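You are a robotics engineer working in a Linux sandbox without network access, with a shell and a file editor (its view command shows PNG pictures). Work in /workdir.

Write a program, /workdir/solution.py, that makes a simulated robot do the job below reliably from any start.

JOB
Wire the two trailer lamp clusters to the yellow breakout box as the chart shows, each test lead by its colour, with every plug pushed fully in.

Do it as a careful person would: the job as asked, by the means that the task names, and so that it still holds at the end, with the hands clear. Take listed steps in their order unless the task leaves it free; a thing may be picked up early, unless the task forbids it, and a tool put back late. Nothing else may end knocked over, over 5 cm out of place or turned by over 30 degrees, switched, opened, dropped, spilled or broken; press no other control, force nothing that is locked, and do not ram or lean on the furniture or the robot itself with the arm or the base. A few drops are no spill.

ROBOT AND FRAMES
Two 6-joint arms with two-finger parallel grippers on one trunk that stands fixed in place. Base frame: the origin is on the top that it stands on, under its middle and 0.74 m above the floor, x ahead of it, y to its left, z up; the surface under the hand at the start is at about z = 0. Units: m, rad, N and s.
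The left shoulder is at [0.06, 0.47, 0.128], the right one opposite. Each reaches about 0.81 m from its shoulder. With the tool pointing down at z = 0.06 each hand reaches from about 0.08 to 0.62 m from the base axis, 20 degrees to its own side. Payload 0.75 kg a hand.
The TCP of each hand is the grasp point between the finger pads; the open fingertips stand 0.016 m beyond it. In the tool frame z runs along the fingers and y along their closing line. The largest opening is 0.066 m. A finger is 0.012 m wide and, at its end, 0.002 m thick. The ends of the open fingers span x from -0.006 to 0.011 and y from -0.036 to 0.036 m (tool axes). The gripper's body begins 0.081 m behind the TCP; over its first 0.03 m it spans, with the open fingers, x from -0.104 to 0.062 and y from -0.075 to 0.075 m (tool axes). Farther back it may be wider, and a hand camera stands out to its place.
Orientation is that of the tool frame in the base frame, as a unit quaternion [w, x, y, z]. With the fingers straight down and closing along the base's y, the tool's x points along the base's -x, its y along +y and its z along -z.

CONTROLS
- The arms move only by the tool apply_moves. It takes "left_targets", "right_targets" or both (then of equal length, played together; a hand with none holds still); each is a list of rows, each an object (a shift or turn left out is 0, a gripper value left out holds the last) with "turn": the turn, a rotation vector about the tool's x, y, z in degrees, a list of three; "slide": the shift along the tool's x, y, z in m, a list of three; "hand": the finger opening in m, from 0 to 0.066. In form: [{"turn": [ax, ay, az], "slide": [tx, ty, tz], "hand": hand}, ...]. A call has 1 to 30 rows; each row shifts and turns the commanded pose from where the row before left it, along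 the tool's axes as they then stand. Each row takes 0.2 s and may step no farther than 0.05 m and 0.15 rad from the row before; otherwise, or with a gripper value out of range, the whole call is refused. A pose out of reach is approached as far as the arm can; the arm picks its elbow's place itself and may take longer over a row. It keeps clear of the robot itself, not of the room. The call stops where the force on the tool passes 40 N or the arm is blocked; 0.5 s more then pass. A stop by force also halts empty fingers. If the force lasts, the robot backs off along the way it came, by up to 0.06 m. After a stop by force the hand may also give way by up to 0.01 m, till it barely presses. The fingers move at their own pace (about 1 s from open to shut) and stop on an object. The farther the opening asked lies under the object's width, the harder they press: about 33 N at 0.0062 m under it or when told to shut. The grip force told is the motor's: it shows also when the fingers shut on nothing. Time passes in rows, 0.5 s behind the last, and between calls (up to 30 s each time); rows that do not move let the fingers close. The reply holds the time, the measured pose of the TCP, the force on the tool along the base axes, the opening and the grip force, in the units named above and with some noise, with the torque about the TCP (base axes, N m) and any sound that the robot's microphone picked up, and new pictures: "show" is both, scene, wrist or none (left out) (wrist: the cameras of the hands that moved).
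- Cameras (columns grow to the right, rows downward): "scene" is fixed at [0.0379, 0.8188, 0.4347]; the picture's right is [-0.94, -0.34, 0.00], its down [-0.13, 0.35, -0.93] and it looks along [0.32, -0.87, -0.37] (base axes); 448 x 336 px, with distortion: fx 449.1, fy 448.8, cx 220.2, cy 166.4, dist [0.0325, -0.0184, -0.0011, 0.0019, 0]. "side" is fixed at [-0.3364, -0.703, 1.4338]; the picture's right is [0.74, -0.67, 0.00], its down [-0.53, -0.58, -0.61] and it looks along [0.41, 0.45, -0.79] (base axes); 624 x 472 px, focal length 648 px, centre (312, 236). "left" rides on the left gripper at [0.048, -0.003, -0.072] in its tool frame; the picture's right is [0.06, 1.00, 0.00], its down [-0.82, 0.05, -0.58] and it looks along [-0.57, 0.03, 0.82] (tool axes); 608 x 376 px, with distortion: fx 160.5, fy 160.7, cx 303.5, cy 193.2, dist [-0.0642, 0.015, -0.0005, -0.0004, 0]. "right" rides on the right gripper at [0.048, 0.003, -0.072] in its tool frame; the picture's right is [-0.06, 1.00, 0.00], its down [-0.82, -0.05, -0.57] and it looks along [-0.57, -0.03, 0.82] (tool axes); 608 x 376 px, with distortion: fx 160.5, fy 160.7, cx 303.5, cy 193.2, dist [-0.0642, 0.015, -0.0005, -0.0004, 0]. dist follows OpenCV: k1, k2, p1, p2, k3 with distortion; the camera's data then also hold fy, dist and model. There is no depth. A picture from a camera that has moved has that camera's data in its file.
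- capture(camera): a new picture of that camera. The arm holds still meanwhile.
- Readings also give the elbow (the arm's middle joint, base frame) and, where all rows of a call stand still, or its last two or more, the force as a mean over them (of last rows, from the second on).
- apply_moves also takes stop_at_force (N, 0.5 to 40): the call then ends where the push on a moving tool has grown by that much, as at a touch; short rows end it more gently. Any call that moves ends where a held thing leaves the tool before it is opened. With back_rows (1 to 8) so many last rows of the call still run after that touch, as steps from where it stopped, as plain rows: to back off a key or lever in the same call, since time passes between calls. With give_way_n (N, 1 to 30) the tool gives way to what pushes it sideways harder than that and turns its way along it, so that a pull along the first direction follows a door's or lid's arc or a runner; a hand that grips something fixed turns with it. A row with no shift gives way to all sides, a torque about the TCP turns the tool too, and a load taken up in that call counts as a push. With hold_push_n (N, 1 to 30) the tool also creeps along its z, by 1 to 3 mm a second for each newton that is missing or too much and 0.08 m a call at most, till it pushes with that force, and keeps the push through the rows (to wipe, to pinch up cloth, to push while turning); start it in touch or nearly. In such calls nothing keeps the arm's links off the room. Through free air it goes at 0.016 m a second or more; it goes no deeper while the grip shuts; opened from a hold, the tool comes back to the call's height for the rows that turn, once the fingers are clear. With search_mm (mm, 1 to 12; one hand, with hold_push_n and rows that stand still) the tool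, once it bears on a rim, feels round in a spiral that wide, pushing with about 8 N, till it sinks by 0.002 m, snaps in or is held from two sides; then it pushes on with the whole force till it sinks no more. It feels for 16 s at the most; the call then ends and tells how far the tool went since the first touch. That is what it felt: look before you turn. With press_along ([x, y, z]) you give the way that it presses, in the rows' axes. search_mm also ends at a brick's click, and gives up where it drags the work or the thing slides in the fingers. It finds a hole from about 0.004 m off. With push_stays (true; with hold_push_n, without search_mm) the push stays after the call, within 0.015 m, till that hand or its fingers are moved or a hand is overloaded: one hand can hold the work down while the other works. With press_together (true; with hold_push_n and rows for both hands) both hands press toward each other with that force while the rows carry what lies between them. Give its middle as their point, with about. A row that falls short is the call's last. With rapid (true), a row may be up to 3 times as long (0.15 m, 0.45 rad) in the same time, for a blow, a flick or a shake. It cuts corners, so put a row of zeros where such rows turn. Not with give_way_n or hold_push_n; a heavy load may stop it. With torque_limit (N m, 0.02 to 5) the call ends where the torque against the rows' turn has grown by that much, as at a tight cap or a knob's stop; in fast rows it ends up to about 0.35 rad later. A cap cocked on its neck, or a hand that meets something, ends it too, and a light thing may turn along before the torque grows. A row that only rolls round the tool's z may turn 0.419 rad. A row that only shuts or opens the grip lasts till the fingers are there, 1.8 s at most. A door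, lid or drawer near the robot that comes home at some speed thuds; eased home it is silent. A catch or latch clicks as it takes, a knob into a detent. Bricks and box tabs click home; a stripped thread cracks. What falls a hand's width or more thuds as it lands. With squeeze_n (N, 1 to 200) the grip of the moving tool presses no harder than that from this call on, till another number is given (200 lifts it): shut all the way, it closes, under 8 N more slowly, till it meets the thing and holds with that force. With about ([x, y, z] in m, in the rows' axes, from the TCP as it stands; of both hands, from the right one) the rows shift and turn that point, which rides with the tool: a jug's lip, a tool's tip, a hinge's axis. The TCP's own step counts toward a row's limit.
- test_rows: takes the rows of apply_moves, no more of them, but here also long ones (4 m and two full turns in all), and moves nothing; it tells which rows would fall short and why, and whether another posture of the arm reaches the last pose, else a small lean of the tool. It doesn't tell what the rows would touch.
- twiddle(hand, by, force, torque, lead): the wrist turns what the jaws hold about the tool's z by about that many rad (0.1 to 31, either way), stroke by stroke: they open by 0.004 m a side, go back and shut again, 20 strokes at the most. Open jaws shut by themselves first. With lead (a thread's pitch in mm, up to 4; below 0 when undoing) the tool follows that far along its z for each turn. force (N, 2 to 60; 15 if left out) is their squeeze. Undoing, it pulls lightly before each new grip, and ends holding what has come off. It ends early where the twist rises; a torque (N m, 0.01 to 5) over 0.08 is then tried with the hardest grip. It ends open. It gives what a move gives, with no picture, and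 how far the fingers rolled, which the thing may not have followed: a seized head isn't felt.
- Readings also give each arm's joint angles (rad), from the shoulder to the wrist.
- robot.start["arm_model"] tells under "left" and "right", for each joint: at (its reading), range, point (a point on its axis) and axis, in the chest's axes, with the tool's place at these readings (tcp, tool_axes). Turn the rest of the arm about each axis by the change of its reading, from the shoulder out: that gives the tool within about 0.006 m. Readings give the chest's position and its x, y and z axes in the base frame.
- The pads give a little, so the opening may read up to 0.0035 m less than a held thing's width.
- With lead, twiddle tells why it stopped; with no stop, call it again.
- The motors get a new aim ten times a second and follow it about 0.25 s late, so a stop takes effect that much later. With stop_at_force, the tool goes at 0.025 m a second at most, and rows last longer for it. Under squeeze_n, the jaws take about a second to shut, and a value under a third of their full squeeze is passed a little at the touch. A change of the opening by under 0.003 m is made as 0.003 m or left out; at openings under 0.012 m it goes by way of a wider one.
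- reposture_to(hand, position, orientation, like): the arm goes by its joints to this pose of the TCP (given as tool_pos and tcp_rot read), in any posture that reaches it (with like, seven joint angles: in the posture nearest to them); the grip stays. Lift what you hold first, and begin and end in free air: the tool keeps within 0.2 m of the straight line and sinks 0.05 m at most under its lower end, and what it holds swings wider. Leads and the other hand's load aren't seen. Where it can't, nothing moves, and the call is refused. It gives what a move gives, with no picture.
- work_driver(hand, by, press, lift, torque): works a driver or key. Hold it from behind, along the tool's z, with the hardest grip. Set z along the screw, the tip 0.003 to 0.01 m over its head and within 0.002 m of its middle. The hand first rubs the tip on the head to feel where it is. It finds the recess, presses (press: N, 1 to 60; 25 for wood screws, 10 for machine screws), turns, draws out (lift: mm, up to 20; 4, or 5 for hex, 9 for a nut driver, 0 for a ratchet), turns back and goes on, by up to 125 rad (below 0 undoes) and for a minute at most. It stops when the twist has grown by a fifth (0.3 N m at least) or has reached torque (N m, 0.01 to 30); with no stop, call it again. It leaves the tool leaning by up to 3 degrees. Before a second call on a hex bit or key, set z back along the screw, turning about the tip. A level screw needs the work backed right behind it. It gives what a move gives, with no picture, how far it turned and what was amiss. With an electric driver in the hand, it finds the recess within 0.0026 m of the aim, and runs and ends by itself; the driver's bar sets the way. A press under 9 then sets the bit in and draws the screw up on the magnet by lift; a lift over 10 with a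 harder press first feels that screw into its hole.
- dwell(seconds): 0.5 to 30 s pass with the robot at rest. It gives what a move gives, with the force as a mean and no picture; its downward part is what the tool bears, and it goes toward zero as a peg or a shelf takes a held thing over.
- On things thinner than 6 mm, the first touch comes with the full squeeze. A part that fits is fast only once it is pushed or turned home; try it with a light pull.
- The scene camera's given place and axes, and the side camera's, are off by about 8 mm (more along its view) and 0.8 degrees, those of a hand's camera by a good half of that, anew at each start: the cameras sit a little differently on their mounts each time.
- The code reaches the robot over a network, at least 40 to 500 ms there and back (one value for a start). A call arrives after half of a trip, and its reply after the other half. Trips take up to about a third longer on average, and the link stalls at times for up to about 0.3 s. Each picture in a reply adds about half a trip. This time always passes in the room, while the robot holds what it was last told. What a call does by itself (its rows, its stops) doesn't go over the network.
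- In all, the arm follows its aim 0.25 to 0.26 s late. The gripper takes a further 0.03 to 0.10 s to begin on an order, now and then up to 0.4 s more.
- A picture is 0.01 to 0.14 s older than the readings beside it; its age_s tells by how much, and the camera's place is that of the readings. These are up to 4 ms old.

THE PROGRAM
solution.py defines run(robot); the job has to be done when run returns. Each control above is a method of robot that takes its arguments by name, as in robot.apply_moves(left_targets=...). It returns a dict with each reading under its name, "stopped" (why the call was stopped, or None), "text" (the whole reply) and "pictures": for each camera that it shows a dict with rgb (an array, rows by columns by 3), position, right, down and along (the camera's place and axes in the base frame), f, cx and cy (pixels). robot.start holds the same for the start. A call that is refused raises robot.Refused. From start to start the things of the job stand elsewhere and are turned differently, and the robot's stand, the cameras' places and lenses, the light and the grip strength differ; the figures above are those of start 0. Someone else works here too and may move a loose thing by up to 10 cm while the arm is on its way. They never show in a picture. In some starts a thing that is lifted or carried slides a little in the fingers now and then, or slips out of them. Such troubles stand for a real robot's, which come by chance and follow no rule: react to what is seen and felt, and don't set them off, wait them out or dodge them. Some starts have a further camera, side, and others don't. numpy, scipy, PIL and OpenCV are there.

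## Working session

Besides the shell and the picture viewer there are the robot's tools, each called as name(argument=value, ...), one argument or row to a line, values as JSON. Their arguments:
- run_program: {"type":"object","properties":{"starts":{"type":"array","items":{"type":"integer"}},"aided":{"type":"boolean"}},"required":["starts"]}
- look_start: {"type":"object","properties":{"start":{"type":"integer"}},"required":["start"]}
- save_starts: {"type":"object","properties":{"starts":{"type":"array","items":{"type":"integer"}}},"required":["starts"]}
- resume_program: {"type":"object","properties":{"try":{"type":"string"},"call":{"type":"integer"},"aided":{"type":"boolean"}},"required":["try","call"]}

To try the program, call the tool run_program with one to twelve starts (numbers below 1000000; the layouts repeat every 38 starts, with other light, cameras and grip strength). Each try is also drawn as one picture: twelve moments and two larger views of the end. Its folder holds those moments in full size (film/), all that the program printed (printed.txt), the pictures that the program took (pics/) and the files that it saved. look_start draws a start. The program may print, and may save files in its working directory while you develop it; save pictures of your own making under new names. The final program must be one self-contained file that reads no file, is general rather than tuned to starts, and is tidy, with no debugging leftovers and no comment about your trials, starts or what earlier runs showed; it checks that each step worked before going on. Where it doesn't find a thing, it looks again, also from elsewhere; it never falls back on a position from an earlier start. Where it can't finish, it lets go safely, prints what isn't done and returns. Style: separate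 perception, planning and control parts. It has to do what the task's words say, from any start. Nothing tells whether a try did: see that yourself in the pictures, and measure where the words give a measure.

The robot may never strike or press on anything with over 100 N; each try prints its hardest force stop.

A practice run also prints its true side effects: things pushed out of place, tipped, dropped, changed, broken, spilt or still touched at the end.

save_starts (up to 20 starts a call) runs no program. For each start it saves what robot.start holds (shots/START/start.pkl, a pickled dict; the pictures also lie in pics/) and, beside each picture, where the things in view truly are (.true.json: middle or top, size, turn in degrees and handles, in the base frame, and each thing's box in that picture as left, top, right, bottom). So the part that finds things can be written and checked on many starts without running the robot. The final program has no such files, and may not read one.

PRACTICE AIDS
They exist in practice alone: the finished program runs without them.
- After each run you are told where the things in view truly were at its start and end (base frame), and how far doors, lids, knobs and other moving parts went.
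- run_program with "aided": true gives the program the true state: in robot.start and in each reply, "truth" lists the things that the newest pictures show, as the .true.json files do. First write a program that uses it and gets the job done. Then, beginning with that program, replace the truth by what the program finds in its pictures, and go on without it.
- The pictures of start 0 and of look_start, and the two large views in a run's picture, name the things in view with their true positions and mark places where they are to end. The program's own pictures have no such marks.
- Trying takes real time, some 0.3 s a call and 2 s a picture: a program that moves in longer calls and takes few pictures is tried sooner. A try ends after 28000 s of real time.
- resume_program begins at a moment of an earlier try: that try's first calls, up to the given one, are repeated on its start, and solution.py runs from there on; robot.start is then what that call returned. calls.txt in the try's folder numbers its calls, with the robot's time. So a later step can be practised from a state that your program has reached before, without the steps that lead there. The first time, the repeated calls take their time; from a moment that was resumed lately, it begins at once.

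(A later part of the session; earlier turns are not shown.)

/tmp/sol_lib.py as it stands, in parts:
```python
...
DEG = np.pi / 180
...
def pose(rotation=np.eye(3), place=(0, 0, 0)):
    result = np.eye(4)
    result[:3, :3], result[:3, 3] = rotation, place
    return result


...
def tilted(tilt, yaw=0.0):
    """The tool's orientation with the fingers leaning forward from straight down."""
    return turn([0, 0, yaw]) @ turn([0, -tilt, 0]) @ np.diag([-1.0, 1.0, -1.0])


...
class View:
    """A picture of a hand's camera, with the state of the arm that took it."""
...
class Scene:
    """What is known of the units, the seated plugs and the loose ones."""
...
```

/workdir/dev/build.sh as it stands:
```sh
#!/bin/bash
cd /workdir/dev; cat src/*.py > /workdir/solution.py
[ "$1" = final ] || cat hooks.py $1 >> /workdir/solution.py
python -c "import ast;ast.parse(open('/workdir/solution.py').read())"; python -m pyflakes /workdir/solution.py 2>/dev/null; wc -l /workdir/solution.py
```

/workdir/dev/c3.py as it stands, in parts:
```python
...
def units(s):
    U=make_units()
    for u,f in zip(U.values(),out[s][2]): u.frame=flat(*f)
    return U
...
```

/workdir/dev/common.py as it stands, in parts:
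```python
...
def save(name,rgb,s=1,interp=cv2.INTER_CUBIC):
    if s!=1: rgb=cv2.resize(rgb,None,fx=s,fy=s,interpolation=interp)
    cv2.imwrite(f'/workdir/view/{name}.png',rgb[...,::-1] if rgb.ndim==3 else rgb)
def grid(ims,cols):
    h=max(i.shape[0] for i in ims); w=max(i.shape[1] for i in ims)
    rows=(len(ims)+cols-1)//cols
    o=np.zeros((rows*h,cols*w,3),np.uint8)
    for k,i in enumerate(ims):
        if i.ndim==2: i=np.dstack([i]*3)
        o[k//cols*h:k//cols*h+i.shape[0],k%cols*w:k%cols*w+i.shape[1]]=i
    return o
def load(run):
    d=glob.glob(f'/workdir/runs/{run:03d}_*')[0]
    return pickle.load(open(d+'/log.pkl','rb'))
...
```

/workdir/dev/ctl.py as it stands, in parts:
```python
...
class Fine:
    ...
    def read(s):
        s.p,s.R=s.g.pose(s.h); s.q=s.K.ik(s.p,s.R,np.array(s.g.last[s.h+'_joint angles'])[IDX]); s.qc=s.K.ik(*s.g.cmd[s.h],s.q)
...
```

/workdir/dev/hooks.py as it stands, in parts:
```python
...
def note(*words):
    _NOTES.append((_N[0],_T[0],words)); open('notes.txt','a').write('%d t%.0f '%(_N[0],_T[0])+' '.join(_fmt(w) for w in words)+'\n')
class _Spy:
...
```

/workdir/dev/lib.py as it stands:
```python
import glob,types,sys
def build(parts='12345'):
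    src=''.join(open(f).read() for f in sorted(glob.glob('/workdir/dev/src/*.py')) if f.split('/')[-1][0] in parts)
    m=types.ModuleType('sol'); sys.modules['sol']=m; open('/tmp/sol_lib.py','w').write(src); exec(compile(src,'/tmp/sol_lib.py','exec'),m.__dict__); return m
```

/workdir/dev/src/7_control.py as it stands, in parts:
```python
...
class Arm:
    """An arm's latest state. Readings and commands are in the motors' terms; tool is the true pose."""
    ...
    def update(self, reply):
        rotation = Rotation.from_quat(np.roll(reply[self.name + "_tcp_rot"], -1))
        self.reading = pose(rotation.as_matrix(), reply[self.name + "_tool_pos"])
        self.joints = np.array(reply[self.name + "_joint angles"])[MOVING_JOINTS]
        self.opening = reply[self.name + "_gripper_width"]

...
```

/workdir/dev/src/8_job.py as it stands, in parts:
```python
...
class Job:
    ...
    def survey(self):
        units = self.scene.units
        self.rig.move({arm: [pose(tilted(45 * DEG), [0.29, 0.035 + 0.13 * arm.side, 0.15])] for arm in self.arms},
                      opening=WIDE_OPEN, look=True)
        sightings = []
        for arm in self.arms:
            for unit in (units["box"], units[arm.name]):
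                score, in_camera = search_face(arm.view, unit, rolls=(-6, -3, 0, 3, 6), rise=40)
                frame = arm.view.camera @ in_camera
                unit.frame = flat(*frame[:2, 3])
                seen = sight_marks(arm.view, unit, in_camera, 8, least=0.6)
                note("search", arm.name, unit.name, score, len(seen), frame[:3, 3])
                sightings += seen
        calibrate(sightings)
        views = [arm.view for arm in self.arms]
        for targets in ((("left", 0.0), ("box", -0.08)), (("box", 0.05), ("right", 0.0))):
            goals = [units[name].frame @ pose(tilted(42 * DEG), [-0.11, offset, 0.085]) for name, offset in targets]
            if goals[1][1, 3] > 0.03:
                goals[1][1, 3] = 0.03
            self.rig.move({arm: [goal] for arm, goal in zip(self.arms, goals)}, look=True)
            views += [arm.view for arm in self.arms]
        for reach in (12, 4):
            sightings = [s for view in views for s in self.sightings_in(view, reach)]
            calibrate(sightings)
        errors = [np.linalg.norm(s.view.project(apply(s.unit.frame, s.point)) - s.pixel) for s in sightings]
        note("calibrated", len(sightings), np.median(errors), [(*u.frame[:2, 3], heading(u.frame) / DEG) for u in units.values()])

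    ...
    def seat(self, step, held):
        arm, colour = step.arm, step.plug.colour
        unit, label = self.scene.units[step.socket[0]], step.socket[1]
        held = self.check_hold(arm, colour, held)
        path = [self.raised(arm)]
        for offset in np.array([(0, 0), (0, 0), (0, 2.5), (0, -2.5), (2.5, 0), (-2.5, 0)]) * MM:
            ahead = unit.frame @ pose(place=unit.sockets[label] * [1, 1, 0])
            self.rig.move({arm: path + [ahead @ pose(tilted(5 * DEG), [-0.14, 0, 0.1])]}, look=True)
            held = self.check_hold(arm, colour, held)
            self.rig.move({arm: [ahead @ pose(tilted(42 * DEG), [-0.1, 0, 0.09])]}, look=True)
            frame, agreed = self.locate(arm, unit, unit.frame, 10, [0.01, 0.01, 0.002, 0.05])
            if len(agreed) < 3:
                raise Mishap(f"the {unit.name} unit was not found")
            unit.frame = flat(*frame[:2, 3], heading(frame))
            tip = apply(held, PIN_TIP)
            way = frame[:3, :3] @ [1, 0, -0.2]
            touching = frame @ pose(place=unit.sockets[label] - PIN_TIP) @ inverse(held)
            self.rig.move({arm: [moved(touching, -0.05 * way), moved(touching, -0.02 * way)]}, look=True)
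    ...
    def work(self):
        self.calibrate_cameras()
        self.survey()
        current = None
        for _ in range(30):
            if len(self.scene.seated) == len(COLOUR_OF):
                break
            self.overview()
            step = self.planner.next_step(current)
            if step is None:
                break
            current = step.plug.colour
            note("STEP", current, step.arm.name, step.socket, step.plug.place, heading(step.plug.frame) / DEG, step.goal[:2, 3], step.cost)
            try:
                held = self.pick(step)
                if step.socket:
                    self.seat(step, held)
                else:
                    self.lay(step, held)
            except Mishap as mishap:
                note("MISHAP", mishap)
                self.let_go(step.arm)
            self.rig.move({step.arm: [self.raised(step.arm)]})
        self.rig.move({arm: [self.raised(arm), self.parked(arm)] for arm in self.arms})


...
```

```bash
cd /workdir; head -32 runs/014_start2/notes.txt; echo; head -50 runs/014_start20/notes.txt; ls runs/014_start2/pics | wc -l; wc -l dev/src/*
```

```text
6 t8 mount left 0.912
6 t8 mount right 0.941
7 t13 search left box 0.723 12 (0.44,0.0416,-0.0143)
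7 t13 search left left 0.797 8 (0.44,0.26,-0.0211)
7 t13 search right box 0.763 12 (0.438,0.0512,-0.00584)
7 t13 search right right 0.836 8 (0.451,-0.157,-0.00292)
9 t25 calibrated 89 0.122 ((0.461,0.271,2.46),(0.438,0.0581,0.189),(0.447,-0.152,0.648))
10 t29 STEP green right (right,TURN) (0.367,-0.0295) 2 (0.435,-0.198) 3.38
11 t33 hover 0.856 (1,0.5) 0
15 t37 down (-1.19,2.13,1.95)
16 t38 grip 0.0121 (3.84,-3.43,14.4)
16 t38 hold 0.0121 (-1.09,0,-0.71)
17 t41 hold 0.0121 (0.166,-0,0.111)
18 t43 locate 3 3 (1.67,1.05,-0.515) -0.59
19 t45 locate 2 2 (0.00215,-0.422,0.69) 2.17e-05
23 t48 aim (0.0992,-0.977,0.0791) (-0.172,-0.802)
35 t58 push 2:2.0 4:2.2 6:2.5 6:4.3 8:5.6 10:6.8 12:7.4 14:8.1 16:8.4 18:8.9 18:10.6 end 20 11.5 snap
39 t64 STEP green right (box,R) (0.367,0.0165) 37 (0.425,0.00701) -3
40 t68 hover 0.854 (0.5,6.94e-15) -1
44 t72 down (0.367,1.04,2.26)
45 t74 grip 0.0121 (4.78,-1.92,13.8)
45 t74 hold 0.0121 (-0.42,0,-0.271)
46 t76 hold 0.0121 (0.0837,-0,0.0547)
47 t78 locate 1 1 (-0.346,-0.532,-0.0763) 0.0254
47 t78 MISHAP the box unit was not found
50 t83 STEP green right (box,R) (0.358,-0.008) 45 (0.425,0.00701) -3
51 t87 hover 0.864 (-1.5,6.5) -4
55 t91 down (-1.17,1.49,2.14)
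56 t92 grip 0.0121 (4.21,-6.74,14.2)
56 t92 hold 0.0121 (2.68e-14,-0,1.74e-14)
57 t95 hold 0.0121 (2.68e-14,-0,1.74e-14)
58 t97 locate 2 2 (0.97,0.000779,-0.072) 0.742

6 t7 mount left 0.949
6 t7 mount right 0.971
7 t12 search left box 0.726 10 (0.462,0.0548,0.004)
7 t12 search left left 0.83 7 (0.465,0.268,0.006)
7 t12 search right box 0.74 12 (0.464,0.0516,-0.01)
7 t12 search right right 0.847 8 (0.451,-0.168,-0.00667)
9 t25 calibrated 103 0.142 ((0.469,0.258,7.66),(0.456,0.0449,-0.453),(0.456,-0.165,-6.16))
10 t29 STEP green right (right,TURN) (0.351,-0.0265) 9 (0.438,-0.209) 1.84
11 t33 hover 0.85 (2.5,-1.5) -2
15 t36 down (-1.94,1.59,2.09)
16 t38 grip 0.0118 (2.3,-4.47,15)
16 t38 hold 0.0118 (-0.725,0,-0.534)
17 t40 hold 0.0118 (0.16,-0,0.12)
18 t42 locate 5 5 (1.27,0.482,-0.28) -0.295
19 t43 locate 2 2 (0.293,-0.674,-0.549) 0.00535
23 t46 aim (-1.57,0.15,-0.894) (-6.36,-0.573)
28 t50 push 2:-2.2 4:-2.1 6:-2.1 8:-2.0 10:-2.0 end 10 -2.04 
30 t53 hold 0.0118 (-0.16,0,-0.12)
31 t55 locate 5 5 (-0.208,0.0716,-0.0976) -0.107
32 t56 locate 2 2 (0.4,-0.884,-0.979) 0.00406
36 t59 aim (-0.0138,0.0145,0.518) (-6.53,-0.573)
46 t67 push 2:-1.0 4:-1.0 6:-0.9 6:1.9 6:4.9 8:5.5 10:7.0 12:7.7 12:9.4 end 12 11.1 snap
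53 t81 STEP green right (box,R) (0.345,0.018) 48 (0.442,-0.00598) -3
54 t86 hover 0.867 (5.5,1) -1
58 t90 down (0.511,0.517,1.68)
59 t91 grip 0.0118 (4.59,-2.08,13.7)
59 t91 hold 0.0118 (-0.162,0,-0.117)
60 t94 hold 0.0118 (0.0809,-0,0.0588)
61 t96 locate 2 2 (-0.109,-0.586,0.298) 0.193
61 t96 MISHAP the box unit was not found
67 t110 STEP green right (box,R) (0.392,-0.0335) 27 (0.442,-0.00598) -3
68 t114 hover 0.856 (2.5,0) -2
72 t118 down (-0.825,1.34,1.95)
73 t119 grip 0.0118 (5.67,-0.219,12.9)
73 t119 hold 0.0118 (-0.894,0,-0.641)
74 t121 hold 0.0118 (0.161,-0,0.118)
75 t123 locate 2 2 (-0.224,-0.698,-0.16) 0.376
75 t123 MISHAP the box unit was not found
81 t136 STEP green right (box,R) (0.379,-0.0275) 28 (0.442,-0.00598) -3
82 t141 hover 0.881 (3,3) 0
86 t144 down (0.0818,0.979,1.82)
87 t146 grip 0.0118 (5.62,0.643,13.6)
87 t146 hold 0.0118 (-0.814,0,-0.58)
88 t148 hold 0.0118 (0.0809,-0,0.0588)
89 t150 locate 3 3 (2.05,0.193,-0.294) 0.78
90 t151 locate 2 2 (-0.313,0.148,-0.26) -0.00356
94 t154 aim (-1.52,0.401,0.553) (-0.0573,-0.745)
102 t161 push 2:-2.5 4:-2.5 6:-2.5 8:-2.5 8:1.2 8:5.1 10:6.6 end 10 9.2 snap
106 t166 STEP yellow left (left,TURN) (0.37,0.13) 7 (0.45,0.302) 2.29
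107 t170 hover 0.818 (2.5,-0.5) 3
460
   90 dev/src/1_base.py
  135 dev/src/2_camera.py
  221 dev/src/3_units.py
  185 dev/src/4_plugs.py
   87 dev/src/5_arm.py
  190 dev/src/6_plan.py
  120 dev/src/7_control.py
  238 dev/src/8_job.py
 1266 total
```

```bash
cd /workdir; grep -h -E "MISHAP|push" runs/014_*/notes.txt | cut -d' ' -f3- | sort | uniq -c | sort -rn | head -30; cd dev; cat > v3.py <<'E'
from common import *
import sys
def pic(run,n,c):
    return cv2.imread(f'/workdir/runs/{run}/pics/{n:03d}_{c}.png')[::-1,::-1,::-1]
print(sorted(os.listdir('/workdir/runs/014_start20/pics'))[8:60:2])
E
python v3.py; head -24 ../runs/014_start20/calls.txt
```

```text
     80 MISHAP the box unit was not found
      3 MISHAP the left unit was not found
      2 MISHAP the green plug was not where it could be gripped
      1 push 2:2.2 4:2.4 6:3.5 8:3.9 10:5.0 10:7.4 12:7.8 14:8.7 16:9.5 18:9.9 end 18 12.6 snap
      1 push 2:2.0 4:2.2 6:2.5 6:4.3 8:5.6 10:6.8 12:7.4 14:8.1 16:8.4 18:8.9 18:10.6 end 20 11.5 snap
      1 push 2:-2.5 4:-2.5 6:-2.5 8:-2.5 8:1.2 8:5.1 10:6.6 end 10 9.2 snap
      1 push 2:-2.2 4:-2.1 6:-2.1 8:-2.0 10:-2.0 end 10 -2.04 
      1 push 2:-1.0 4:-1.0 6:-0.9 6:1.9 6:4.9 8:5.5 10:7.0 12:7.7 12:9.4 end 12 11.1 snap
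      1 MISHAP the yellow plug was not where it could be gripped
['004_left.json', '004_right.json', '007_left.json', '007_right.json', '008_left.json', '008_right.json', '010_left.json', '010_right.json', '012_left.json', '012_right.json', '013_left.json', '013_right.json', '015_left.json', '015_right.json', '021_right.json', '022_right.json', '024_right.json', '025_right.json', '038_right.json', '039_right.json', '040_right.json', '061_left.json', '061_right.json', '063_left.json', '063_right.json', '064_left.json']
1 1.7 s reposture_to
2 3.1 s reposture_to
3 4.5 s apply_moves
4 5.3 s apply_moves
5 6.7 s apply_moves
6 7.4 s apply_moves
7 12.5 s apply_moves
8 23.3 s apply_moves
9 24.9 s apply_moves
10 28.6 s apply_moves
11 32.7 s apply_moves
12 34.2 s apply_moves
13 35.0 s apply_moves
14 35.8 s apply_moves
15 36.5 s apply_moves
16 37.5 s apply_moves
17 39.9 s apply_moves
18 41.8 s apply_moves
19 43.2 s apply_moves
20 44.1 s apply_moves
21 44.8 s apply_moves
22 45.6 s apply_moves
23 46.4 s apply_moves
24 47.1 s apply_moves
```

```bash
cd /workdir/dev; sed -i 's/_NOTES.append((_N\[0\],_T\[0\],words))/_NOTES.append((_N[0],_T[0],[str(w) if isinstance(w,Exception) else w for w in words]))/' hooks.py; cat > v3.py <<'E'
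from common import *
F=sorted(glob.glob('/workdir/runs/014_start20/pics/*_right.png'))
ims=[]
for k in (4,6,7,9,10,11,16,19):
    im=cv2.imread(F[k])[::-1,::-1,::-1].copy(); cv2.putText(im,F[k][-13:],(5,20),0,0.6,(255,0,255),2); ims.append(im)
save('a',grid(ims,2))
E
python v3.py
```

```text
(no output)
```

View /workdir/view/a.png

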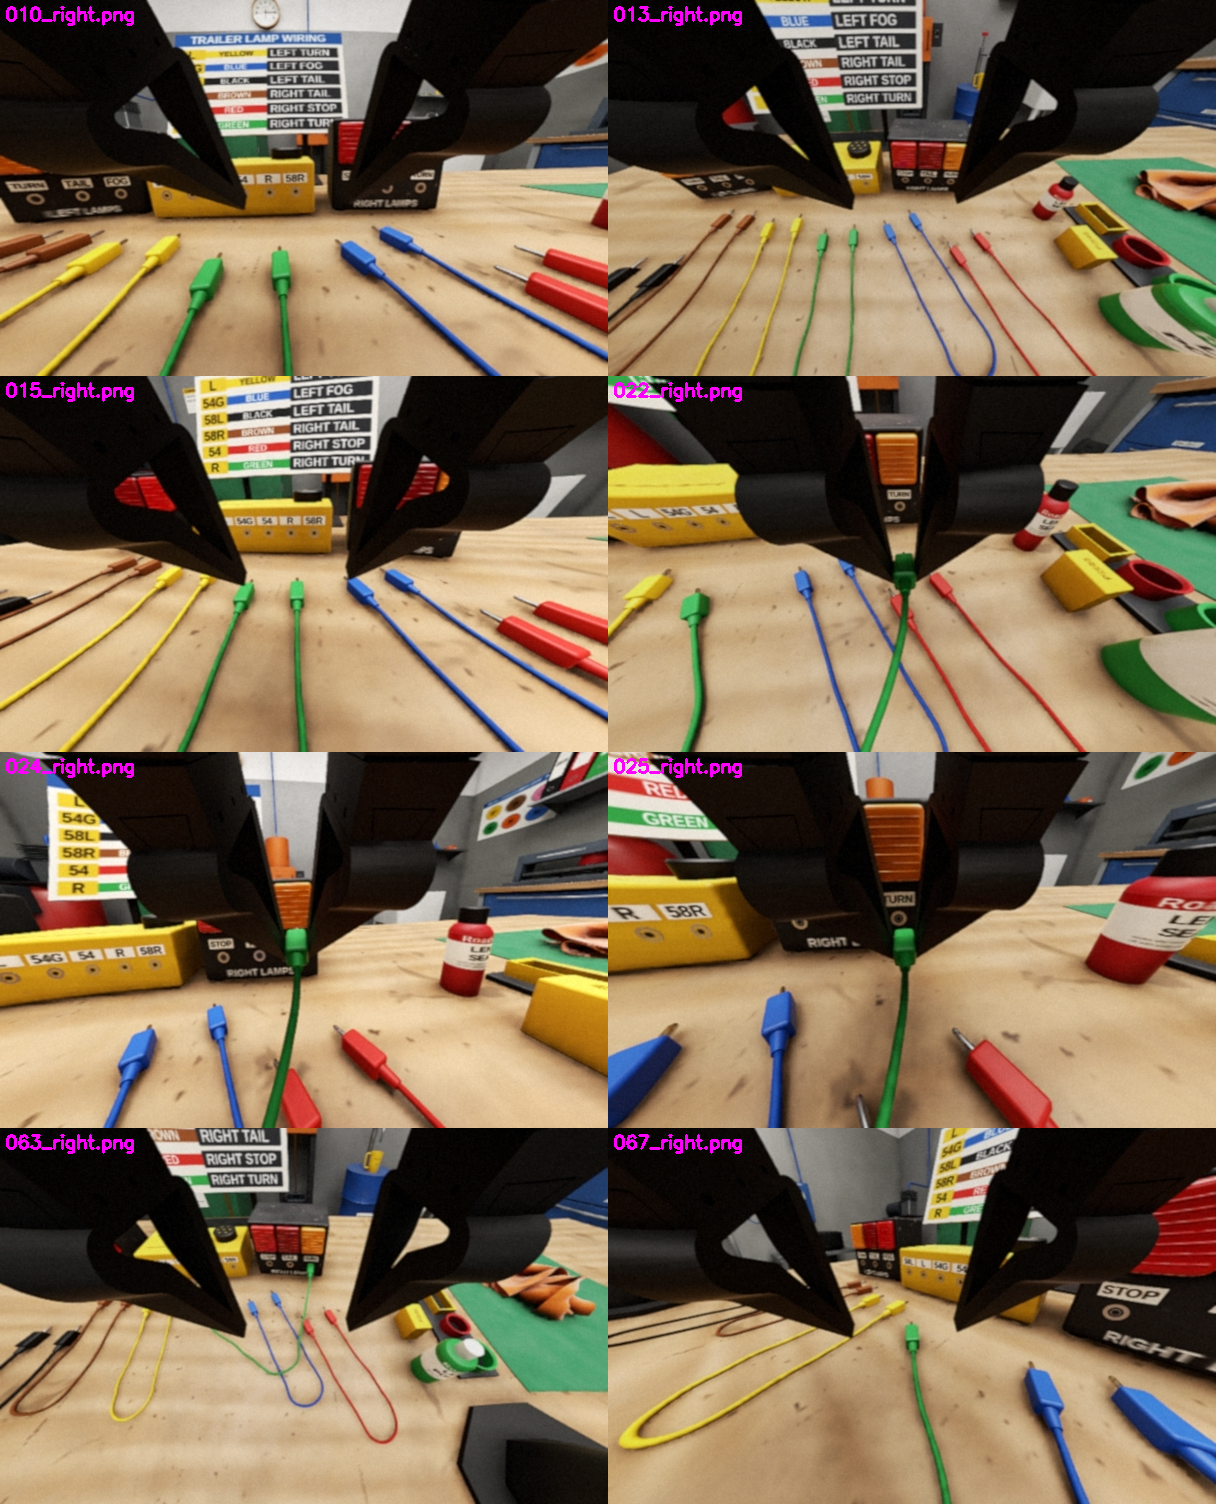

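```bash
cd /workdir/dev; python - <<'E'
f='src/8_job.py'; s=open(f).read()
s=s.replace("pose(tilted(42 * DEG), [-0.11, offset, 0.085])","pose(tilted(45 * DEG), [-0.085, offset, 0.115])")
s=s.replace("pose(tilted(42 * DEG), [-0.1, 0, 0.09])","pose(tilted(45 * DEG), [-0.085, 0, 0.115])")
s=s.replace("for _ in range(30):","for _ in range(22):")
open(f,'w').write(s)
E
./build.sh
```

```text
1302 /workdir/solution.py
```

run_program(
  starts=[2,9,20],
  aided=true,
)

```text
start 2: the program ran to its end; ended at 734 s after 495 calls; force stops 1, the hardest at 40 N; side effects: none; picture: runs/015_start2/film.png
truly, at the start (base frame, m): yellow test lead middle [0.221, 0.095, 0.003]; yellow plug middle [0.339, 0.119, 0.007], turned -88.0 degrees; yellow plug middle [0.341, 0.07, 0.007], turned -90.0 degrees; blue test lead middle [0.262, -0.089, 0.003]; blue plug middle [0.38, -0.063, 0.007], turned -89.0 degrees; blue plug middle [0.381, -0.113, 0.007], turned -89.0 degrees; black test lead middle [0.281, 0.248, 0.003]; black plug middle [0.36, 0.34, 0.007], turned -52.0 degrees; black plug middle [0.39, 0.3, 0.007], turned -52.0 degrees; brown test lead middle [0.215, 0.144, 0.003]; brown plug middle [0.31, 0.221, 0.007], turned -61.0 degrees; brown plug middle [0.329, 0.181, 0.007], turned -65.0 degrees; red test lead middle [0.217, -0.172, 0.003]; red plug middle [0.337, -0.158, 0.007], turned -95.0 degrees; red plug middle [0.333, -0.208, 0.007], turned -95.0 degrees; green test lead middle [0.253, -0.01, 0.003]
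truly, at the end (base frame, m): yellow test lead middle [0.353, 0.184, 0.017]; yellow plug middle [0.462, 0.313, 0.036], turned -88.0 degrees; yellow plug middle [0.432, 0.105, 0.036], turned -89.0 degrees; blue test lead middle [0.338, 0.147, 0.018]; blue plug middle [0.464, 0.221, 0.036], turned -89.0 degrees; blue plug middle [0.432, 0.071, 0.036], turned -89.0 degrees; black test lead middle [0.352, 0.17, 0.018]; black plug middle [0.467, 0.267, 0.036], turned -88.0 degrees; black plug middle [0.432, 0.138, 0.036], turned -89.0 degrees; brown test lead middle [0.372, 0.017, 0.027]; brown plug middle [0.433, -0.031, 0.036], turned 90.0 degrees; brown plug middle [0.41, -0.105, 0.035], turned 49.0 degrees; red test lead middle [0.297, -0.005, 0.01]; red plug middle [0.433, 0.037, 0.036], turned -89.0 degrees; red plug middle [0.367, -0.126, 0.007], turned -124.0 degrees; green test lead middle [0.305, -0.028, 0.011]
seated 9 steps 22 pushes 12 mishaps 11 calls 495 t 733.9 cpu 97

start 9: the program ran to its end; ended at 812 s after 463 calls; force stops 0; side effects: none; picture: runs/015_start9/film.png
truly, at the start (base frame, m): yellow test lead middle [0.278, 0.142, 0.003]; yellow plug middle [0.399, 0.134, 0.007], turned -102.0 degrees; yellow plug middle [0.385, 0.086, 0.007], turned -108.0 degrees; blue test lead middle [0.266, -0.138, 0.008]; blue plug middle [0.378, -0.094, 0.007], turned -85.0 degrees; blue plug middle [0.382, -0.144, 0.007], turned -85.0 degrees; black test lead middle [0.221, 0.251, 0.003]; black plug middle [0.331, 0.321, 0.007], turned -65.0 degrees; black plug middle [0.327, 0.275, 0.007], turned -59.0 degrees; brown test lead middle [0.273, 0.201, 0.004]; brown plug middle [0.393, 0.225, 0.007], turned -90.0 degrees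; brown plug middle [0.391, 0.175, 0.007], turned -94.0 degrees; red test lead middle [0.186, -0.128, 0.003]; red plug middle [0.304, -0.157, 0.007], turned -116.0 degrees; red plug middle [0.282, -0.202, 0.007], turned -116.0 degrees; green test lead middle [0.277, 0.006, 0.003]
truly, at the end (base frame, m): yellow test lead middle [0.347, 0.188, 0.009]; yellow plug middle [0.46, 0.301, 0.007], turned -54.0 degrees; yellow plug middle [0.438, 0.101, 0.036], turned -90.0 degrees; blue test lead middle [0.266, -0.138, 0.007]; blue plug middle [0.378, -0.094, 0.007], turned -85.0 degrees; blue plug middle [0.382, -0.144, 0.007], turned -85.0 degrees; black test lead middle [0.309, 0.187, 0.01]; black plug middle [0.406, 0.277, 0.007], turned -73.0 degrees; black plug middle [0.437, 0.135, 0.036], turned -90.0 degrees; brown test lead middle [0.271, 0.174, 0.004]; brown plug middle [0.38, 0.224, 0.007], turned -79.0 degrees; brown plug middle [0.393, 0.173, 0.007], turned -80.0 degrees; red test lead middle [0.186, -0.128, 0.003]; red plug middle [0.304, -0.157, 0.007], turned -115.0 degrees; red plug middle [0.282, -0.202, 0.007], turned -116.0 degrees; green test lead middle [0.333, -0.098, 0.018]
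seated 4 steps 22 pushes 13 mishaps 18 calls 463 t 811.5 cpu 156

start 20: the program ran to its end; ended at 633 s after 388 calls; force stops 0; side effects: none; picture: runs/015_start20/film.png
truly, at the start (base frame, m): yellow test lead middle [0.255, 0.09, 0.003]; yellow plug middle [0.368, 0.134, 0.007], turned -81.0 degrees; yellow plug middle [0.376, 0.085, 0.007], turned -81.0 degrees; blue test lead middle [0.26, -0.155, 0.003]; blue plug middle [0.357, -0.083, 0.007], turned -65.0 degrees; blue plug middle [0.379, -0.128, 0.007], turned -65.0 degrees; black test lead middle [0.185, 0.271, 0.003]; black plug middle [0.304, 0.296, 0.007], turned -90.0 degrees; black plug middle [0.303, 0.246, 0.007], turned -90.0 degrees; brown test lead middle [0.272, 0.21, 0.002]; brown plug middle [0.392, 0.238, 0.007], turned -95.0 degrees; brown plug middle [0.388, 0.188, 0.007], turned -95.0 degrees; red test lead middle [0.212, -0.26, 0.003]; red plug middle [0.311, -0.189, 0.007], turned -66.0 degrees; red plug middle [0.331, -0.235, 0.007], turned -66.0 degrees; green test lead middle [0.228, -0.015, 0.003]
truly, at the end (base frame, m): yellow test lead middle [0.333, 0.199, 0.017]; yellow plug middle [0.442, 0.306, 0.036], turned -81.0 degrees; yellow plug middle [0.437, 0.101, 0.036], turned -90.0 degrees; blue test lead middle [0.26, -0.156, 0.003]; blue plug middle [0.357, -0.083, 0.007], turned -65.0 degrees; blue plug middle [0.379, -0.128, 0.007], turned -65.0 degrees; black test lead middle [0.323, 0.197, 0.016]; black plug middle [0.449, 0.261, 0.036], turned -82.0 degrees; black plug middle [0.427, 0.135, 0.033], turned -90.0 degrees; brown test lead middle [0.299, 0.181, 0.007]; brown plug middle [0.437, 0.253, 0.007], turned -89.0 degrees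; brown plug middle [0.298, 0.019, 0.009], turned -141.0 degrees; red test lead middle [0.212, -0.26, 0.003]; red plug middle [0.311, -0.189, 0.007], turned -66.0 degrees; red plug middle [0.331, -0.235, 0.007], turned -66.0 degrees; green test lead middle [0.329, -0.1, 0.017]
seated 5 steps 22 pushes 13 mishaps 15 calls 388 t 632.5 cpu 136
```

```bash
cd /workdir; for s in 2 9 20; do echo == $s; grep -E "STEP|MISHAP|push|STOP|HEARD" runs/015_start$s/notes.txt | awk '{ $2=""; print }' | cut -c1-150 | head -42; done
```

```text
== 2
10  STEP black left (box,58L) (0.382,0.301) 38 (0.422,0.144) 3.24
34  push 2:0.4 4:0.4 6:0.5 6:2.6 6:4.6 6:6.9 8:7.6 10:8.8 12:9.5 12:11.8 end 14 13.2 snap
38  STEP black left (left,TAIL) (0.353,0.343) 39 (0.445,0.271) -3
39  MISHAP the black plug was not where it could be gripped
42  STEP black left (left,TAIL) (0.352,0.342) 39 (0.445,0.271) -3
43  MISHAP the black plug was not where it could be gripped
46  STEP black left (left,TAIL) (0.353,0.343) 39 (0.445,0.271) -3
47  MISHAP the black plug was not where it could be gripped
50  STEP black left (left,TAIL) (0.353,0.343) 39 (0.445,0.271) -3
75  push 2:2.1 4:2.6 6:3.1 8:3.5 10:4.3 10:7.2 12:8.3 14:8.7 16:9.1 18:9.5 20:10.2 end 20 13.2 snap
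79  STEP yellow left (left,TURN) (0.333,0.12) 3 (0.443,0.317) 2.4
109  push 2:1.8 4:2.0 6:2.6 8:3.6 10:4.1 12:4.7 14:5.7 14:7.7 16:7.9 18:8.7 20:8.8 22:9.6 22:11.5 22:13.7 22:15.4 22:17.0 22:21.4 end 22 21.4
110  MISHAP the yellow plug did not go fully in
116  STEP yellow left (box,L) (0.337,0.077) -51 (0.422,0.11) -3
142  push 2:5.0 4:5.1 6:5.6 8:6.3 10:6.8 10:9.3 12:10.0 12:12.6 14:13.4 16:13.8 18:14.7 20:15.6 end 20 19.6 snap
149  STEP green right (right,TURN) (0.365,-0.032) 0 (0.432,-0.196) 3.48
175  push 2:1.8 4:2.1 6:3.5 8:4.5 8:6.3 10:7.6 12:8.4 14:8.9 16:9.5 18:9.6 20:10.0 22:11.5 end 22 16.4 snap
182  STEP green right (box,R) (0.364,0.018) 41 (0.422,0.00861) -3
206  push 2:2.6 4:2.6 6:2.6 6:4.1 8:5.4 8:7.8 8:9.7 10:10.1 12:10.8 12:12.4 end 12 14.8 snap
213  STEP brown left None (0.378,0.202) -11 (0.32,0.02) 4.6
228  STEP brown left (box,58R) (0.364,0.257) 79 (0.422,-0.0248) 0.92
255  push 2:2.4 4:2.6 6:2.9 6:4.9 8:5.0 8:6.6 8:8.4 10:8.7 12:9.6 14:10.0 16:10.2 16:12.8 16:15.6 end 16 18.7 snap
262  STEP brown left None (0.324,-0.0155) -87 (0.275,-0.02) -1.29
277  STEP brown right (right,TAIL) (0.254,-0.006) -73 (0.432,-0.15) 0
285  MISHAP the right unit was not found
286  HEARD thud
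291  STEP brown right (right,TAIL) (0.274,-0.022) -70 (0.432,-0.15) 0
299  MISHAP the right unit was not found
305  STEP brown right (right,TAIL) (0.273,-0.0125) -63 (0.432,-0.15) 0
311  MISHAP the grip on the brown plug is not clean
317  STEP brown right (right,TAIL) (0.273,-0.0135) -63 (0.432,-0.15) 0
341  push 2:3.8 2:5.4 4:6.3 6:7.2 6:8.8 6:10.7 8:11.8 10:12.5 12:13.2 14:14.5 end 14 16.5 snap
348  STEP blue left (left,FOG) (0.372,-0.058) 1 (0.449,0.224) 3.35
366  push 2:-0.5 4:-0.5 6:-0.5 8:-0.5 10:-0.4 end 10 -0.448
390  push 2:1.7 4:2.0 6:2.8 8:3.6 10:4.5 12:5.1 12:6.8 14:8.0 16:8.3 18:9.2 18:11.3 20:12.5 22:13.7 22:15.7 22:17.7 22:19.4 end 22 19.4
391  MISHAP the blue plug did not go fully in
397  STEP blue left (box,54G) (0.38,-0.071) -54 (0.422,0.0759) -1.47
404  STOPPED stopped in row 11 (left hand): the force on the tool passed its limit at 40 N (the readings are from after the stop); the commanded pose 
404  MISHAP stopped in row 11 (left hand): the force on the tool passed its limit at 40 N (the readings are from after the stop); the commanded pose i
410  STEP blue left (box,54G) (0.326,0.044) -35 (0.422,0.0759) -2
436  push 2:4.3 4:4.7 6:5.3 8:6.3 8:8.0 10:9.0 10:11.6 12:12.2 14:12.6 16:13.6 18:13.9 20:14.9 end 20 18.6 snap
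443  STEP red right (box,54) (0.33,-0.154) -6 (0.424,0.0413) 1.16
== 9
10  STEP green right (right,TURN) (0.394,-0.005) 5 (0.444,-0.199) 2.09
28  push 2:-1.3 4:-1.3 6:-1.0 8:-1.0 10:-1.1 end 10 -1.06
48  push 2:-0.7 4:-0.7 6:-0.5 8:-0.5 8:2.4 8:4.8 10:5.8 12:6.4 14:7.4 16:8.1 18:9.2 end 18 12.1 snap
52  STEP green right (box,R) (0.39,0.0405) 38 (0.438,-0.00131) -3
53  MISHAP the green plug was not where it could be gripped
56  STEP green right (box,R) (0.39,0.04) 36 (0.438,-0.00131) -3
78  push 2:-0.7 4:-0.7 6:-0.7 8:0.7 8:4.4 8:7.5 10:8.5 12:9.2 end 12 12.7 snap
82  STEP yellow left (box,L) (0.382,0.086) -17 (0.438,0.101) 2.26
100  push 2:-1.5 4:-1.5 6:-1.3 8:-1.3 10:-1.2 end 10 -1.21
118  push 2:1.5 4:1.6 6:2.6 6:5.1 8:6.0 10:6.5 12:7.1 14:7.6 16:8.8 end 16 12 snap
122  STEP yellow left (left,TURN) (0.393,0.139) -27 (0.439,0.301) -3
140  push 2:-3.6 4:-3.6 6:-3.5 8:-3.5 10:-3.5 end 10 -3.51
153  push 2:-3.3 4:-3.3 6:-3.3 8:-3.3 10:-3.3 end 10 -3.3
166  push 2:0.9 4:1.0 6:1.2 8:1.5 10:2.1 end 10 2.06
179  push 2:-3.8 4:-3.7 6:-3.7 8:-3.7 10:-3.7 end 10 -3.7
192  push 2:-3.2 4:-2.7 6:-2.7 8:-2.3 10:-2.3 end 10 -2.3
205  push 2:-2.8 4:-2.8 6:-2.8 8:-2.8 10:-2.8 end 10 -2.81
206  MISHAP the yellow plug did not find its socket
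209  STEP yellow left (left,TURN) (0.416,0.29) 6 (0.44,0.301) -2.05
226  push 2:5.5 2:10.8 2:15.8 2:21.1 end 2 21.1
227  MISHAP the yellow plug did not go fully in
233  STEP black left (box,58L) (0.325,0.273) 33 (0.438,0.135) 0.736
255  push 2:1.3 4:1.9 6:2.5 6:5.3 8:5.6 10:6.7 12:7.6 14:8.0 end 14 10.5 snap
262  STEP black left (left,TAIL) (0.328,0.32) 28 (0.44,0.255) -3
270  MISHAP the left unit was not found
271  HEARD thud
276  STEP black left (left,TAIL) (0.407,0.266) 21 (0.44,0.255) -2.33
284  MISHAP the left unit was not found
290  STEP black left (left,TAIL) (0.414,0.236) 0 (0.44,0.255) -1.6
296  MISHAP the black plug is no longer held well
302  STEP black left (left,TAIL) (0.417,0.236) -3 (0.44,0.255) -2.82
310  MISHAP the left unit was not found
311  HEARD thud
316  STEP black left (left,TAIL) (0.411,0.258) 17 (0.44,0.255) -2.44
324  MISHAP the left unit was not found
325  HEARD thud
330  STEP black left (left,TAIL) (0.404,0.265) 9 (0.44,0.255) -1.91
338  MISHAP the left unit was not found
339  HEARD thud
344  STEP black left (left,TAIL) (0.395,0.278) 19 (0.44,0.255) -0.0742
352  MISHAP the left unit was not found
358  STEP black left (left,TAIL) (0.397,0.278) 22 (0.44,0.255) 0.406
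== 20
10  STEP green right (right,TURN) (0.348,-0.026) 8 (0.435,-0.204) 1.71
11  MISHAP the green plug was not where it could be gripped
14  STEP green right (right,TURN) (0.348,-0.0255) 8 (0.435,-0.204) -3
15  MISHAP the green plug was not where it could be gripped
18  STEP green right (right,TURN) (0.348,-0.0255) 8 (0.435,-0.204) -3
36  push 2:-2.2 4:-2.2 6:-2.2 8:-2.1 10:-1.8 end 10 -1.85
53  push 2:-1.3 4:-1.3 6:-1.3 8:-1.3 8:1.7 8:4.6 10:6.1 12:7.1 end 12 10 snap
60  STEP green right (box,R) (0.342,0.018) 44 (0.439,-0.00126) -3
81  push 2:2.4 4:3.3 6:3.5 8:4.4 8:7.3 10:8.1 12:9.1 end 12 12.6 snap
86  STEP yellow left (box,L) (0.374,0.082) 7 (0.439,0.101) 2.28
109  push 2:1.9 4:2.9 6:3.5 8:4.7 8:7.6 10:8.5 12:9.4 14:9.7 16:10.8 end 16 12.3 snap
113  STEP yellow left (left,TURN) (0.365,0.134) -2 (0.444,0.306) -3
137  push 2:-0.9 4:-0.8 6:-0.6 8:-0.9 8:2.3 8:4.7 8:6.8 10:7.4 12:7.8 14:9.1 end 14 10.7 snap
144  STEP black left (left,TAIL) (0.301,0.295) -1 (0.452,0.26) 2
162  push 2:-1.8 4:-1.8 6:-1.8 8:-1.7 10:-1.7 end 10 -1.74
179  push 2:2.0 4:2.1 6:3.5 8:4.9 10:5.5 12:6.2 14:6.6 16:7.3 end 16 10.4 snap
186  STEP black left (box,58L) (0.3,0.244) -6 (0.439,0.135) 1.28
204  push 2:-6.5 4:-6.5 6:-6.5 8:-6.5 10:-6.5 end 10 -6.54
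217  push 2:-6.2 4:-6.1 6:-6.1 8:-6.1 10:-6.1 end 10 -6.11
231  push 2:-1.5 4:-1.5 6:-1.5 8:-0.4 8:1.2 10:1.3 end 10 1.31
244  push 2:-7.2 4:-7.1 6:-6.9 8:-6.9 10:-6.9 end 10 -6.91
257  push 2:-3.5 4:-3.5 6:-3.5 8:-3.5 10:-3.2 end 10 -3.18
270  push 2:-3.6 4:-3.6 6:-3.6 8:-3.6 10:-3.6 end 10 -3.6
271  MISHAP the black plug did not find its socket
277  STEP brown left None (0.386,0.188) -6 (0.335,0.01) 3.9
292  STEP brown left None (0.349,0.0165) -53 (0.29,0.03) -1.11
307  STEP brown left None (0.297,0.016) -51 (0.35,0.02) -1.42
308  MISHAP the brown plug was not where it could be gripped
314  STEP brown left None (0.297,0.0155) -51 (0.35,0.02) -1.42
315  MISHAP the brown plug was not where it could be gripped
321  STEP brown left None (0.296,0.0165) -51 (0.35,0.02) -1.42
322  MISHAP the brown plug was not where it could be gripped
328  STEP brown left None (0.297,0.016) -51 (0.35,0.02) -1.4
329  MISHAP the brown plug was not where it could be gripped
335  STEP brown left None (0.297,0.0155) -51 (0.35,0.02) -1.42
336  MISHAP the brown plug was not where it could be gripped
342  STEP brown left None (0.297,0.0155) -51 (0.35,0.02) -1.42
343  MISHAP the brown plug was not where it could be gripped
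349  STEP brown left None (0.296,0.0165) -51 (0.35,0.02) -1.42
350  MISHAP the brown plug was not where it could be gripped
356  STEP brown left None (0.297,0.0165) -51 (0.35,0.02) -1.42
357  MISHAP the brown plug was not where it could be gripped
```

```bash
cd /workdir/dev; cat > an.py <<'E'
from common import *
import lib,types,sys
S=lib.build('1234567'); from sol import *
np.set_printoptions(precision=1,suppress=True,linewidth=200)
class Run:
    def __init__(s,name):
        s.L,s.N=pickle.load(open(f'/workdir/runs/{name}/log2.pkl','rb')); s.st=s.L[0]['reply']; s.A={h:Arm(s.st,h) for h in('left','right')}
    def arm(s,n,h):
        a=s.A[h]; e=s.L[n]; a.update(e['reply']); a.mount,a.model.errors=e['cal'][h]; a.command=e['cmd'][h]; return a
    def view(s,n,h): return View(s.arm(n,h),cv2.imdecode(s.L[n]['pics'][h],1))
    def rgb(s,n,h): return cv2.imdecode(s.L[n]['pics'][h],1)[::-1,::-1].copy()
    def scene(s,n):
        sc=Scene(); sc.seated=s.L[n]['seated']
        for k,u in sc.units.items(): u.frame=s.L[n]['units'][k]
        return sc
    def truth(s,n,name): return [t for t in s.L[n]['reply'].get('truth',[]) if t['name']==name]
    def step(s,n): return [x[2] for x in s.N if x[0]<=n and x[2][0]=='STEP'][-1]
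    def notes(s,k): return [x for x in s.N if x[2][0]==k]
def rv(A,B): return Rotation.from_matrix(A[:3,:3]@B[:3,:3].T).as_rotvec()/DEG
def tag(im,t): cv2.putText(im,str(t),(5,18),0,0.6,(255,0,255),2); return im
def show(R,items,cols=2,box=None,z=1):
    o=[]
    for n,h in items:
        im=R.rgb(n,h)
        if box: im=im[box[1]:box[3],box[0]:box[2]]
        o.append(tag(cv2.resize(im,None,fx=z,fy=z,interpolation=cv2.INTER_CUBIC),f'{n}{h[0]}'))
    save('a',grid(o,cols))
E
cat > a1.py <<'E'
from an import *
R=Run('015_start2')
for (n0,_,w),(n1,_,p) in list(zip(R.notes('aim'),R.notes('push')))[:7]:
    st=R.step(n0); h=st[2]; T0=R.arm(n0,h).tool; F0=np.array(R.L[n0]['reply'][h+'_force']); print(n0,st[1:4],'aim',w[1],w[2],'F0',F0)
    for n in range(n0+1,n1+2,2):
        a=R.arm(n,h); print('   ',(a.tool-T0)[:3,3]*1e3,rv(a.tool,T0),'cmd',(a.command-a.reading)[:3,3]*1e3,'F',np.array(R.L[n]['reply'][h+'_force']))
E
python a1.py
```

```text
23 ['black', 'left', ('box', '58L')] aim [-0.   1.2 -0.7] [ 0.3 -1.1] F0 [-7.6  8.3  0.8]
    [ 1.4 -1.2  0.2] [-0.1 -0.1 -0.5] cmd [ 9.3 -0.8  7.7] F [-10.7   9.4   2.8]
    [ 1.5 -1.3  0.3] [-0.3 -0.1 -0.2] cmd [12.3  1.9  8.5] F [-8.2  2.7  3.9]
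    [ 5.6 -1.2  1. ] [-0.1 -0.3 -0.5] cmd [14.1  4.4  8.6] F [-12.6   8.1   0.8]
    [ 8.6 -1.4  1.1] [-0.2 -0.2 -0.2] cmd [15.2  4.6  8.5] F [-13.8  11.6   1.5]
    [10.4 -1.2  0.7] [-0.6 -0.3 -0. ] cmd [22.6  9.6 10.5] F [-17.8   9.9   4.6]
    [14.2 -1.1  0.7] [-0.4 -0.3  0. ] cmd [25.5 12.1 11.4] F [-22.1  11.4   2.1]
63 ['black', 'left', ('left', 'TAIL')] aim [-0.3 -0.6 -0.1] [ 2.6 -1.1] F0 [-8.8  5.9  0.7]
    [ 3.4 -0.   0.7] [ 0.  -0.1  0. ] cmd [ 6.2 -1.3  6.5] F [-7.2  5.4 -0.7]
    [4.4 0.3 0.7] [ 0.2 -0.2  0.1] cmd [9.1 0.1 7.6] F [-10.7   5.    2.9]
    [5.6 0.2 0.8] [-0.  -0.2  0.1] cmd [12.9  3.6  9.4] F [-13.9   4.7   2. ]
    [9.6 0.8 0.7] [ 0. -0.  0.] cmd [14.6  4.7 10.4] F [-20.2   7.    2.7]
    [10.4  0.5  0.6] [-0.1 -0.   0.4] cmd [19.6  8.3 12.5] F [-24.6   8.1   4.8]
    [11.5  0.8  0.6] [0.  0.2 0.5] cmd [23.4 11.4 14.5] F [-27.    6.7   5.6]
    [14.5  0.5  0.5] [ 0.1 -0.   0.3] cmd [ 5.  -3.   5.5] F [-8.   5.4  4.1]
92 ['yellow', 'left', ('left', 'TURN')] aim [1.3 0.3 0.1] [ 3.1 -1.2] F0 [-9.3  4.5  1.8]
    [1.4 0.5 0.1] [ 0.1  0.  -0.2] cmd [ 6.4 -1.2  7.4] F [-9.   2.8 -0.1]
    [ 2.2  0.1 -0.1] [0. 0. 0.] cmd [8.4 0.4 8.6] F [-11.2   4.9  -1.6]
    [3.7 0.5 0. ] [0.1 0.  0.1] cmd [12.1  2.6 10.7] F [-13.3   3.7  -0.7]
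    [ 5.3  0.5 -0.2] [-0.1 -0.2  0.3] cmd [15.1  5.  13. ] F [-12.1   1.3   0.1]
    [ 7.5  0.7 -0.1] [0.1 0.1 0.1] cmd [17.6  6.2 13.9] F [-21.6   4.9  -1.9]
    [ 8.4  0.8 -0.3] [ 0.2 -0.2  0.4] cmd [21.4  8.7 16.3] F [-27.5   6.1  -1.5]
    [11.   2.7 -0.4] [ 0.4 -0.1  0.2] cmd [23.2  9.3 18.5] F [-25.6   5.8  -1.7]
    [14.9  4.9 -0.7] [ 0.8 -0.   0.3] cmd [23.3  7.2 18.7] F [-31.8   8.    1. ]
    [20.7  8.5 -0.9] [ 1.2  0.1 -0.2] cmd [20.6  3.8 18.8] F [-22.4   6.1  -2.2]
129 ['yellow', 'left', ('box', 'L')] aim [ 0.1  1.  -0.7] [ 0.4 -0.7] F0 [-7.4 10.   0.4]
    [6.  3.2 1.2] [-0.   0.1  0.2] cmd [ 3.6 -3.9  7.3] F [-6.5  8.5  1.4]
    [ 6.5 -0.2 -0.7] [ 0.1  0.2 -0.1] cmd [11.5  2.5  9.9] F [-10.7  10.1  -0.4]
    [ 7.8 -0.9 -1. ] [-0.1  0.2 -0.3] cmd [20.   9.2 12. ] F [-11.7   8.4  -0.9]
    [11.  -1.2 -1.4] [-0.   0.2 -0.2] cmd [24.1 12.5 13.3] F [-15.3  11.8  -4. ]
    [14.4 -1.1 -1.6] [-0.1  0.1 -0.4] cmd [28.3 15.4 14.2] F [-18.4  10.8  -2.7]
    [15.7 -0.8 -1.5] [-0.   0.4 -0.1] cmd [36.7 21.2 15.8] F [-22.6  11.6  -2.3]
    [20.7 -0.6 -1.9] [0.3 0.4 0. ] cmd [42.1 26.9 17.9] F [-28.4  13.2  -1.7]
162 ['green', 'right', ('right', 'TURN')] aim [-0.4 -1.7 -0.6] [ 0.2 -0.7] F0 [-6.7 -6.   2.1]
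    [3.3 0.8 0.4] [0.  0.  0.4] cmd [7.2 1.4 6. ] F [-6.5 -3.9  1.5]
    [4.9 1.3 0.5] [0.3 0.  0.1] cmd [ 9.4 -1.1  6.9] F [-8.9 -4.9  1.9]
    [7.7 1.4 0.6] [0.2 0.  0.3] cmd [14.3 -5.2  8.7] F [-14.1  -7.3  -1. ]
    [9.8 1.6 0.2] [ 0.3  0.  -0.2] cmd [18.  -7.4 10. ] F [-14.   -3.4   2.6]
    [10.9  1.6  0.1] [0.1 0.  0. ] cmd [ 23.6 -11.4  12. ] F [-22.4 -10.5   1.6]
    [11.4  1.7  0.1] [ 0.4  0.1 -0.3] cmd [ 29.2 -15.5  13.9] F [-25.5  -8.4   3.4]
    [17.8 -0.3  0.4] [ 0.2 -0.2  0.1] cmd [ 30.1 -17.4  15.5] F [-22.   -6.   -2.1]
195 ['green', 'right', ('box', 'R')] aim [ 2.3 -1.3  0.7] [-0.5 -0.5] F0 [-3.4 -6.7  2.6]
    [1.2 0.3 0.2] [ 0.  -0.2  0.4] cmd [ 8.3 -1.3  7.1] F [0.8 3.2 3.1]
    [ 1.3  0.2 -0.2] [-0.1  0.   0.8] cmd [16.6 -5.5  8.4] F [-6.7 -6.   1.7]
    [ 4.   1.7 -0.7] [ 0.1 -0.2  0.6] cmd [ 22.1 -11.3   9.7] F [-11.3 -13.9   0.1]
    [ 8.2  1.7 -0.7] [-0.1 -0.2  0.7] cmd [ 28.4 -15.5  10.6] F [-14.8 -15.8   0.2]
    [ 9.4  1.8 -0.7] [-0.1 -0.2  0.6] cmd [ 36.2 -19.9  11.5] F [-18.5 -17.    0.6]
    [13.4  2.1 -0.8] [-0.2 -0.1  0.1] cmd [ 41.3 -24.4  12.4] F [-20.9 -18.2   0.3]
241 ['brown', 'left', ('box', '58R')] aim [-0.1 -0.2 -0.1] [-0.6 -0.9] F0 [-9.5 20.2 -1.2]
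    [3.6 0.2 0.3] [ 0.2 -0.1  0.3] cmd [ 9.   1.7 10.8] F [-11.7  19.4  -2. ]
    [ 4.   0.  -0.2] [ 0.3 -0.1 -0. ] cmd [17.6  6.3 12. ] F [-11.3  18.3  -1.1]
    [ 6.1  0.2 -0.2] [ 0.1 -0.2 -0.2] cmd [25.3 10.5 12.8] F [-12.1  13.5  -0.7]
    [ 9.5  0.2 -0.4] [ 0.1 -0.2  0.2] cmd [31.1 15.  13.9] F [-17.3  19.7  -0.8]
    [10.8  0.3 -0.4] [0.3 0.2 0.5] cmd [39.4 19.4 14.6] F [-20.3  21.4   0.1]
    [11.4  0.5 -0.3] [0.1 0.4 0.8] cmd [55.  28.  16.1] F [-27.1  24.2   1.3]
    [16.8 -1.  -0.7] [0.3 0.2 1.3] cmd [59.9 33.9 17.3] F [-27.8  23.2   1.1]
    [19.8 -2.3 -0.7] [-0.1 -0.2  0.3] cmd [ 2.6 -0.3 10.6] F [  7.7 -19.1   5.7]
```

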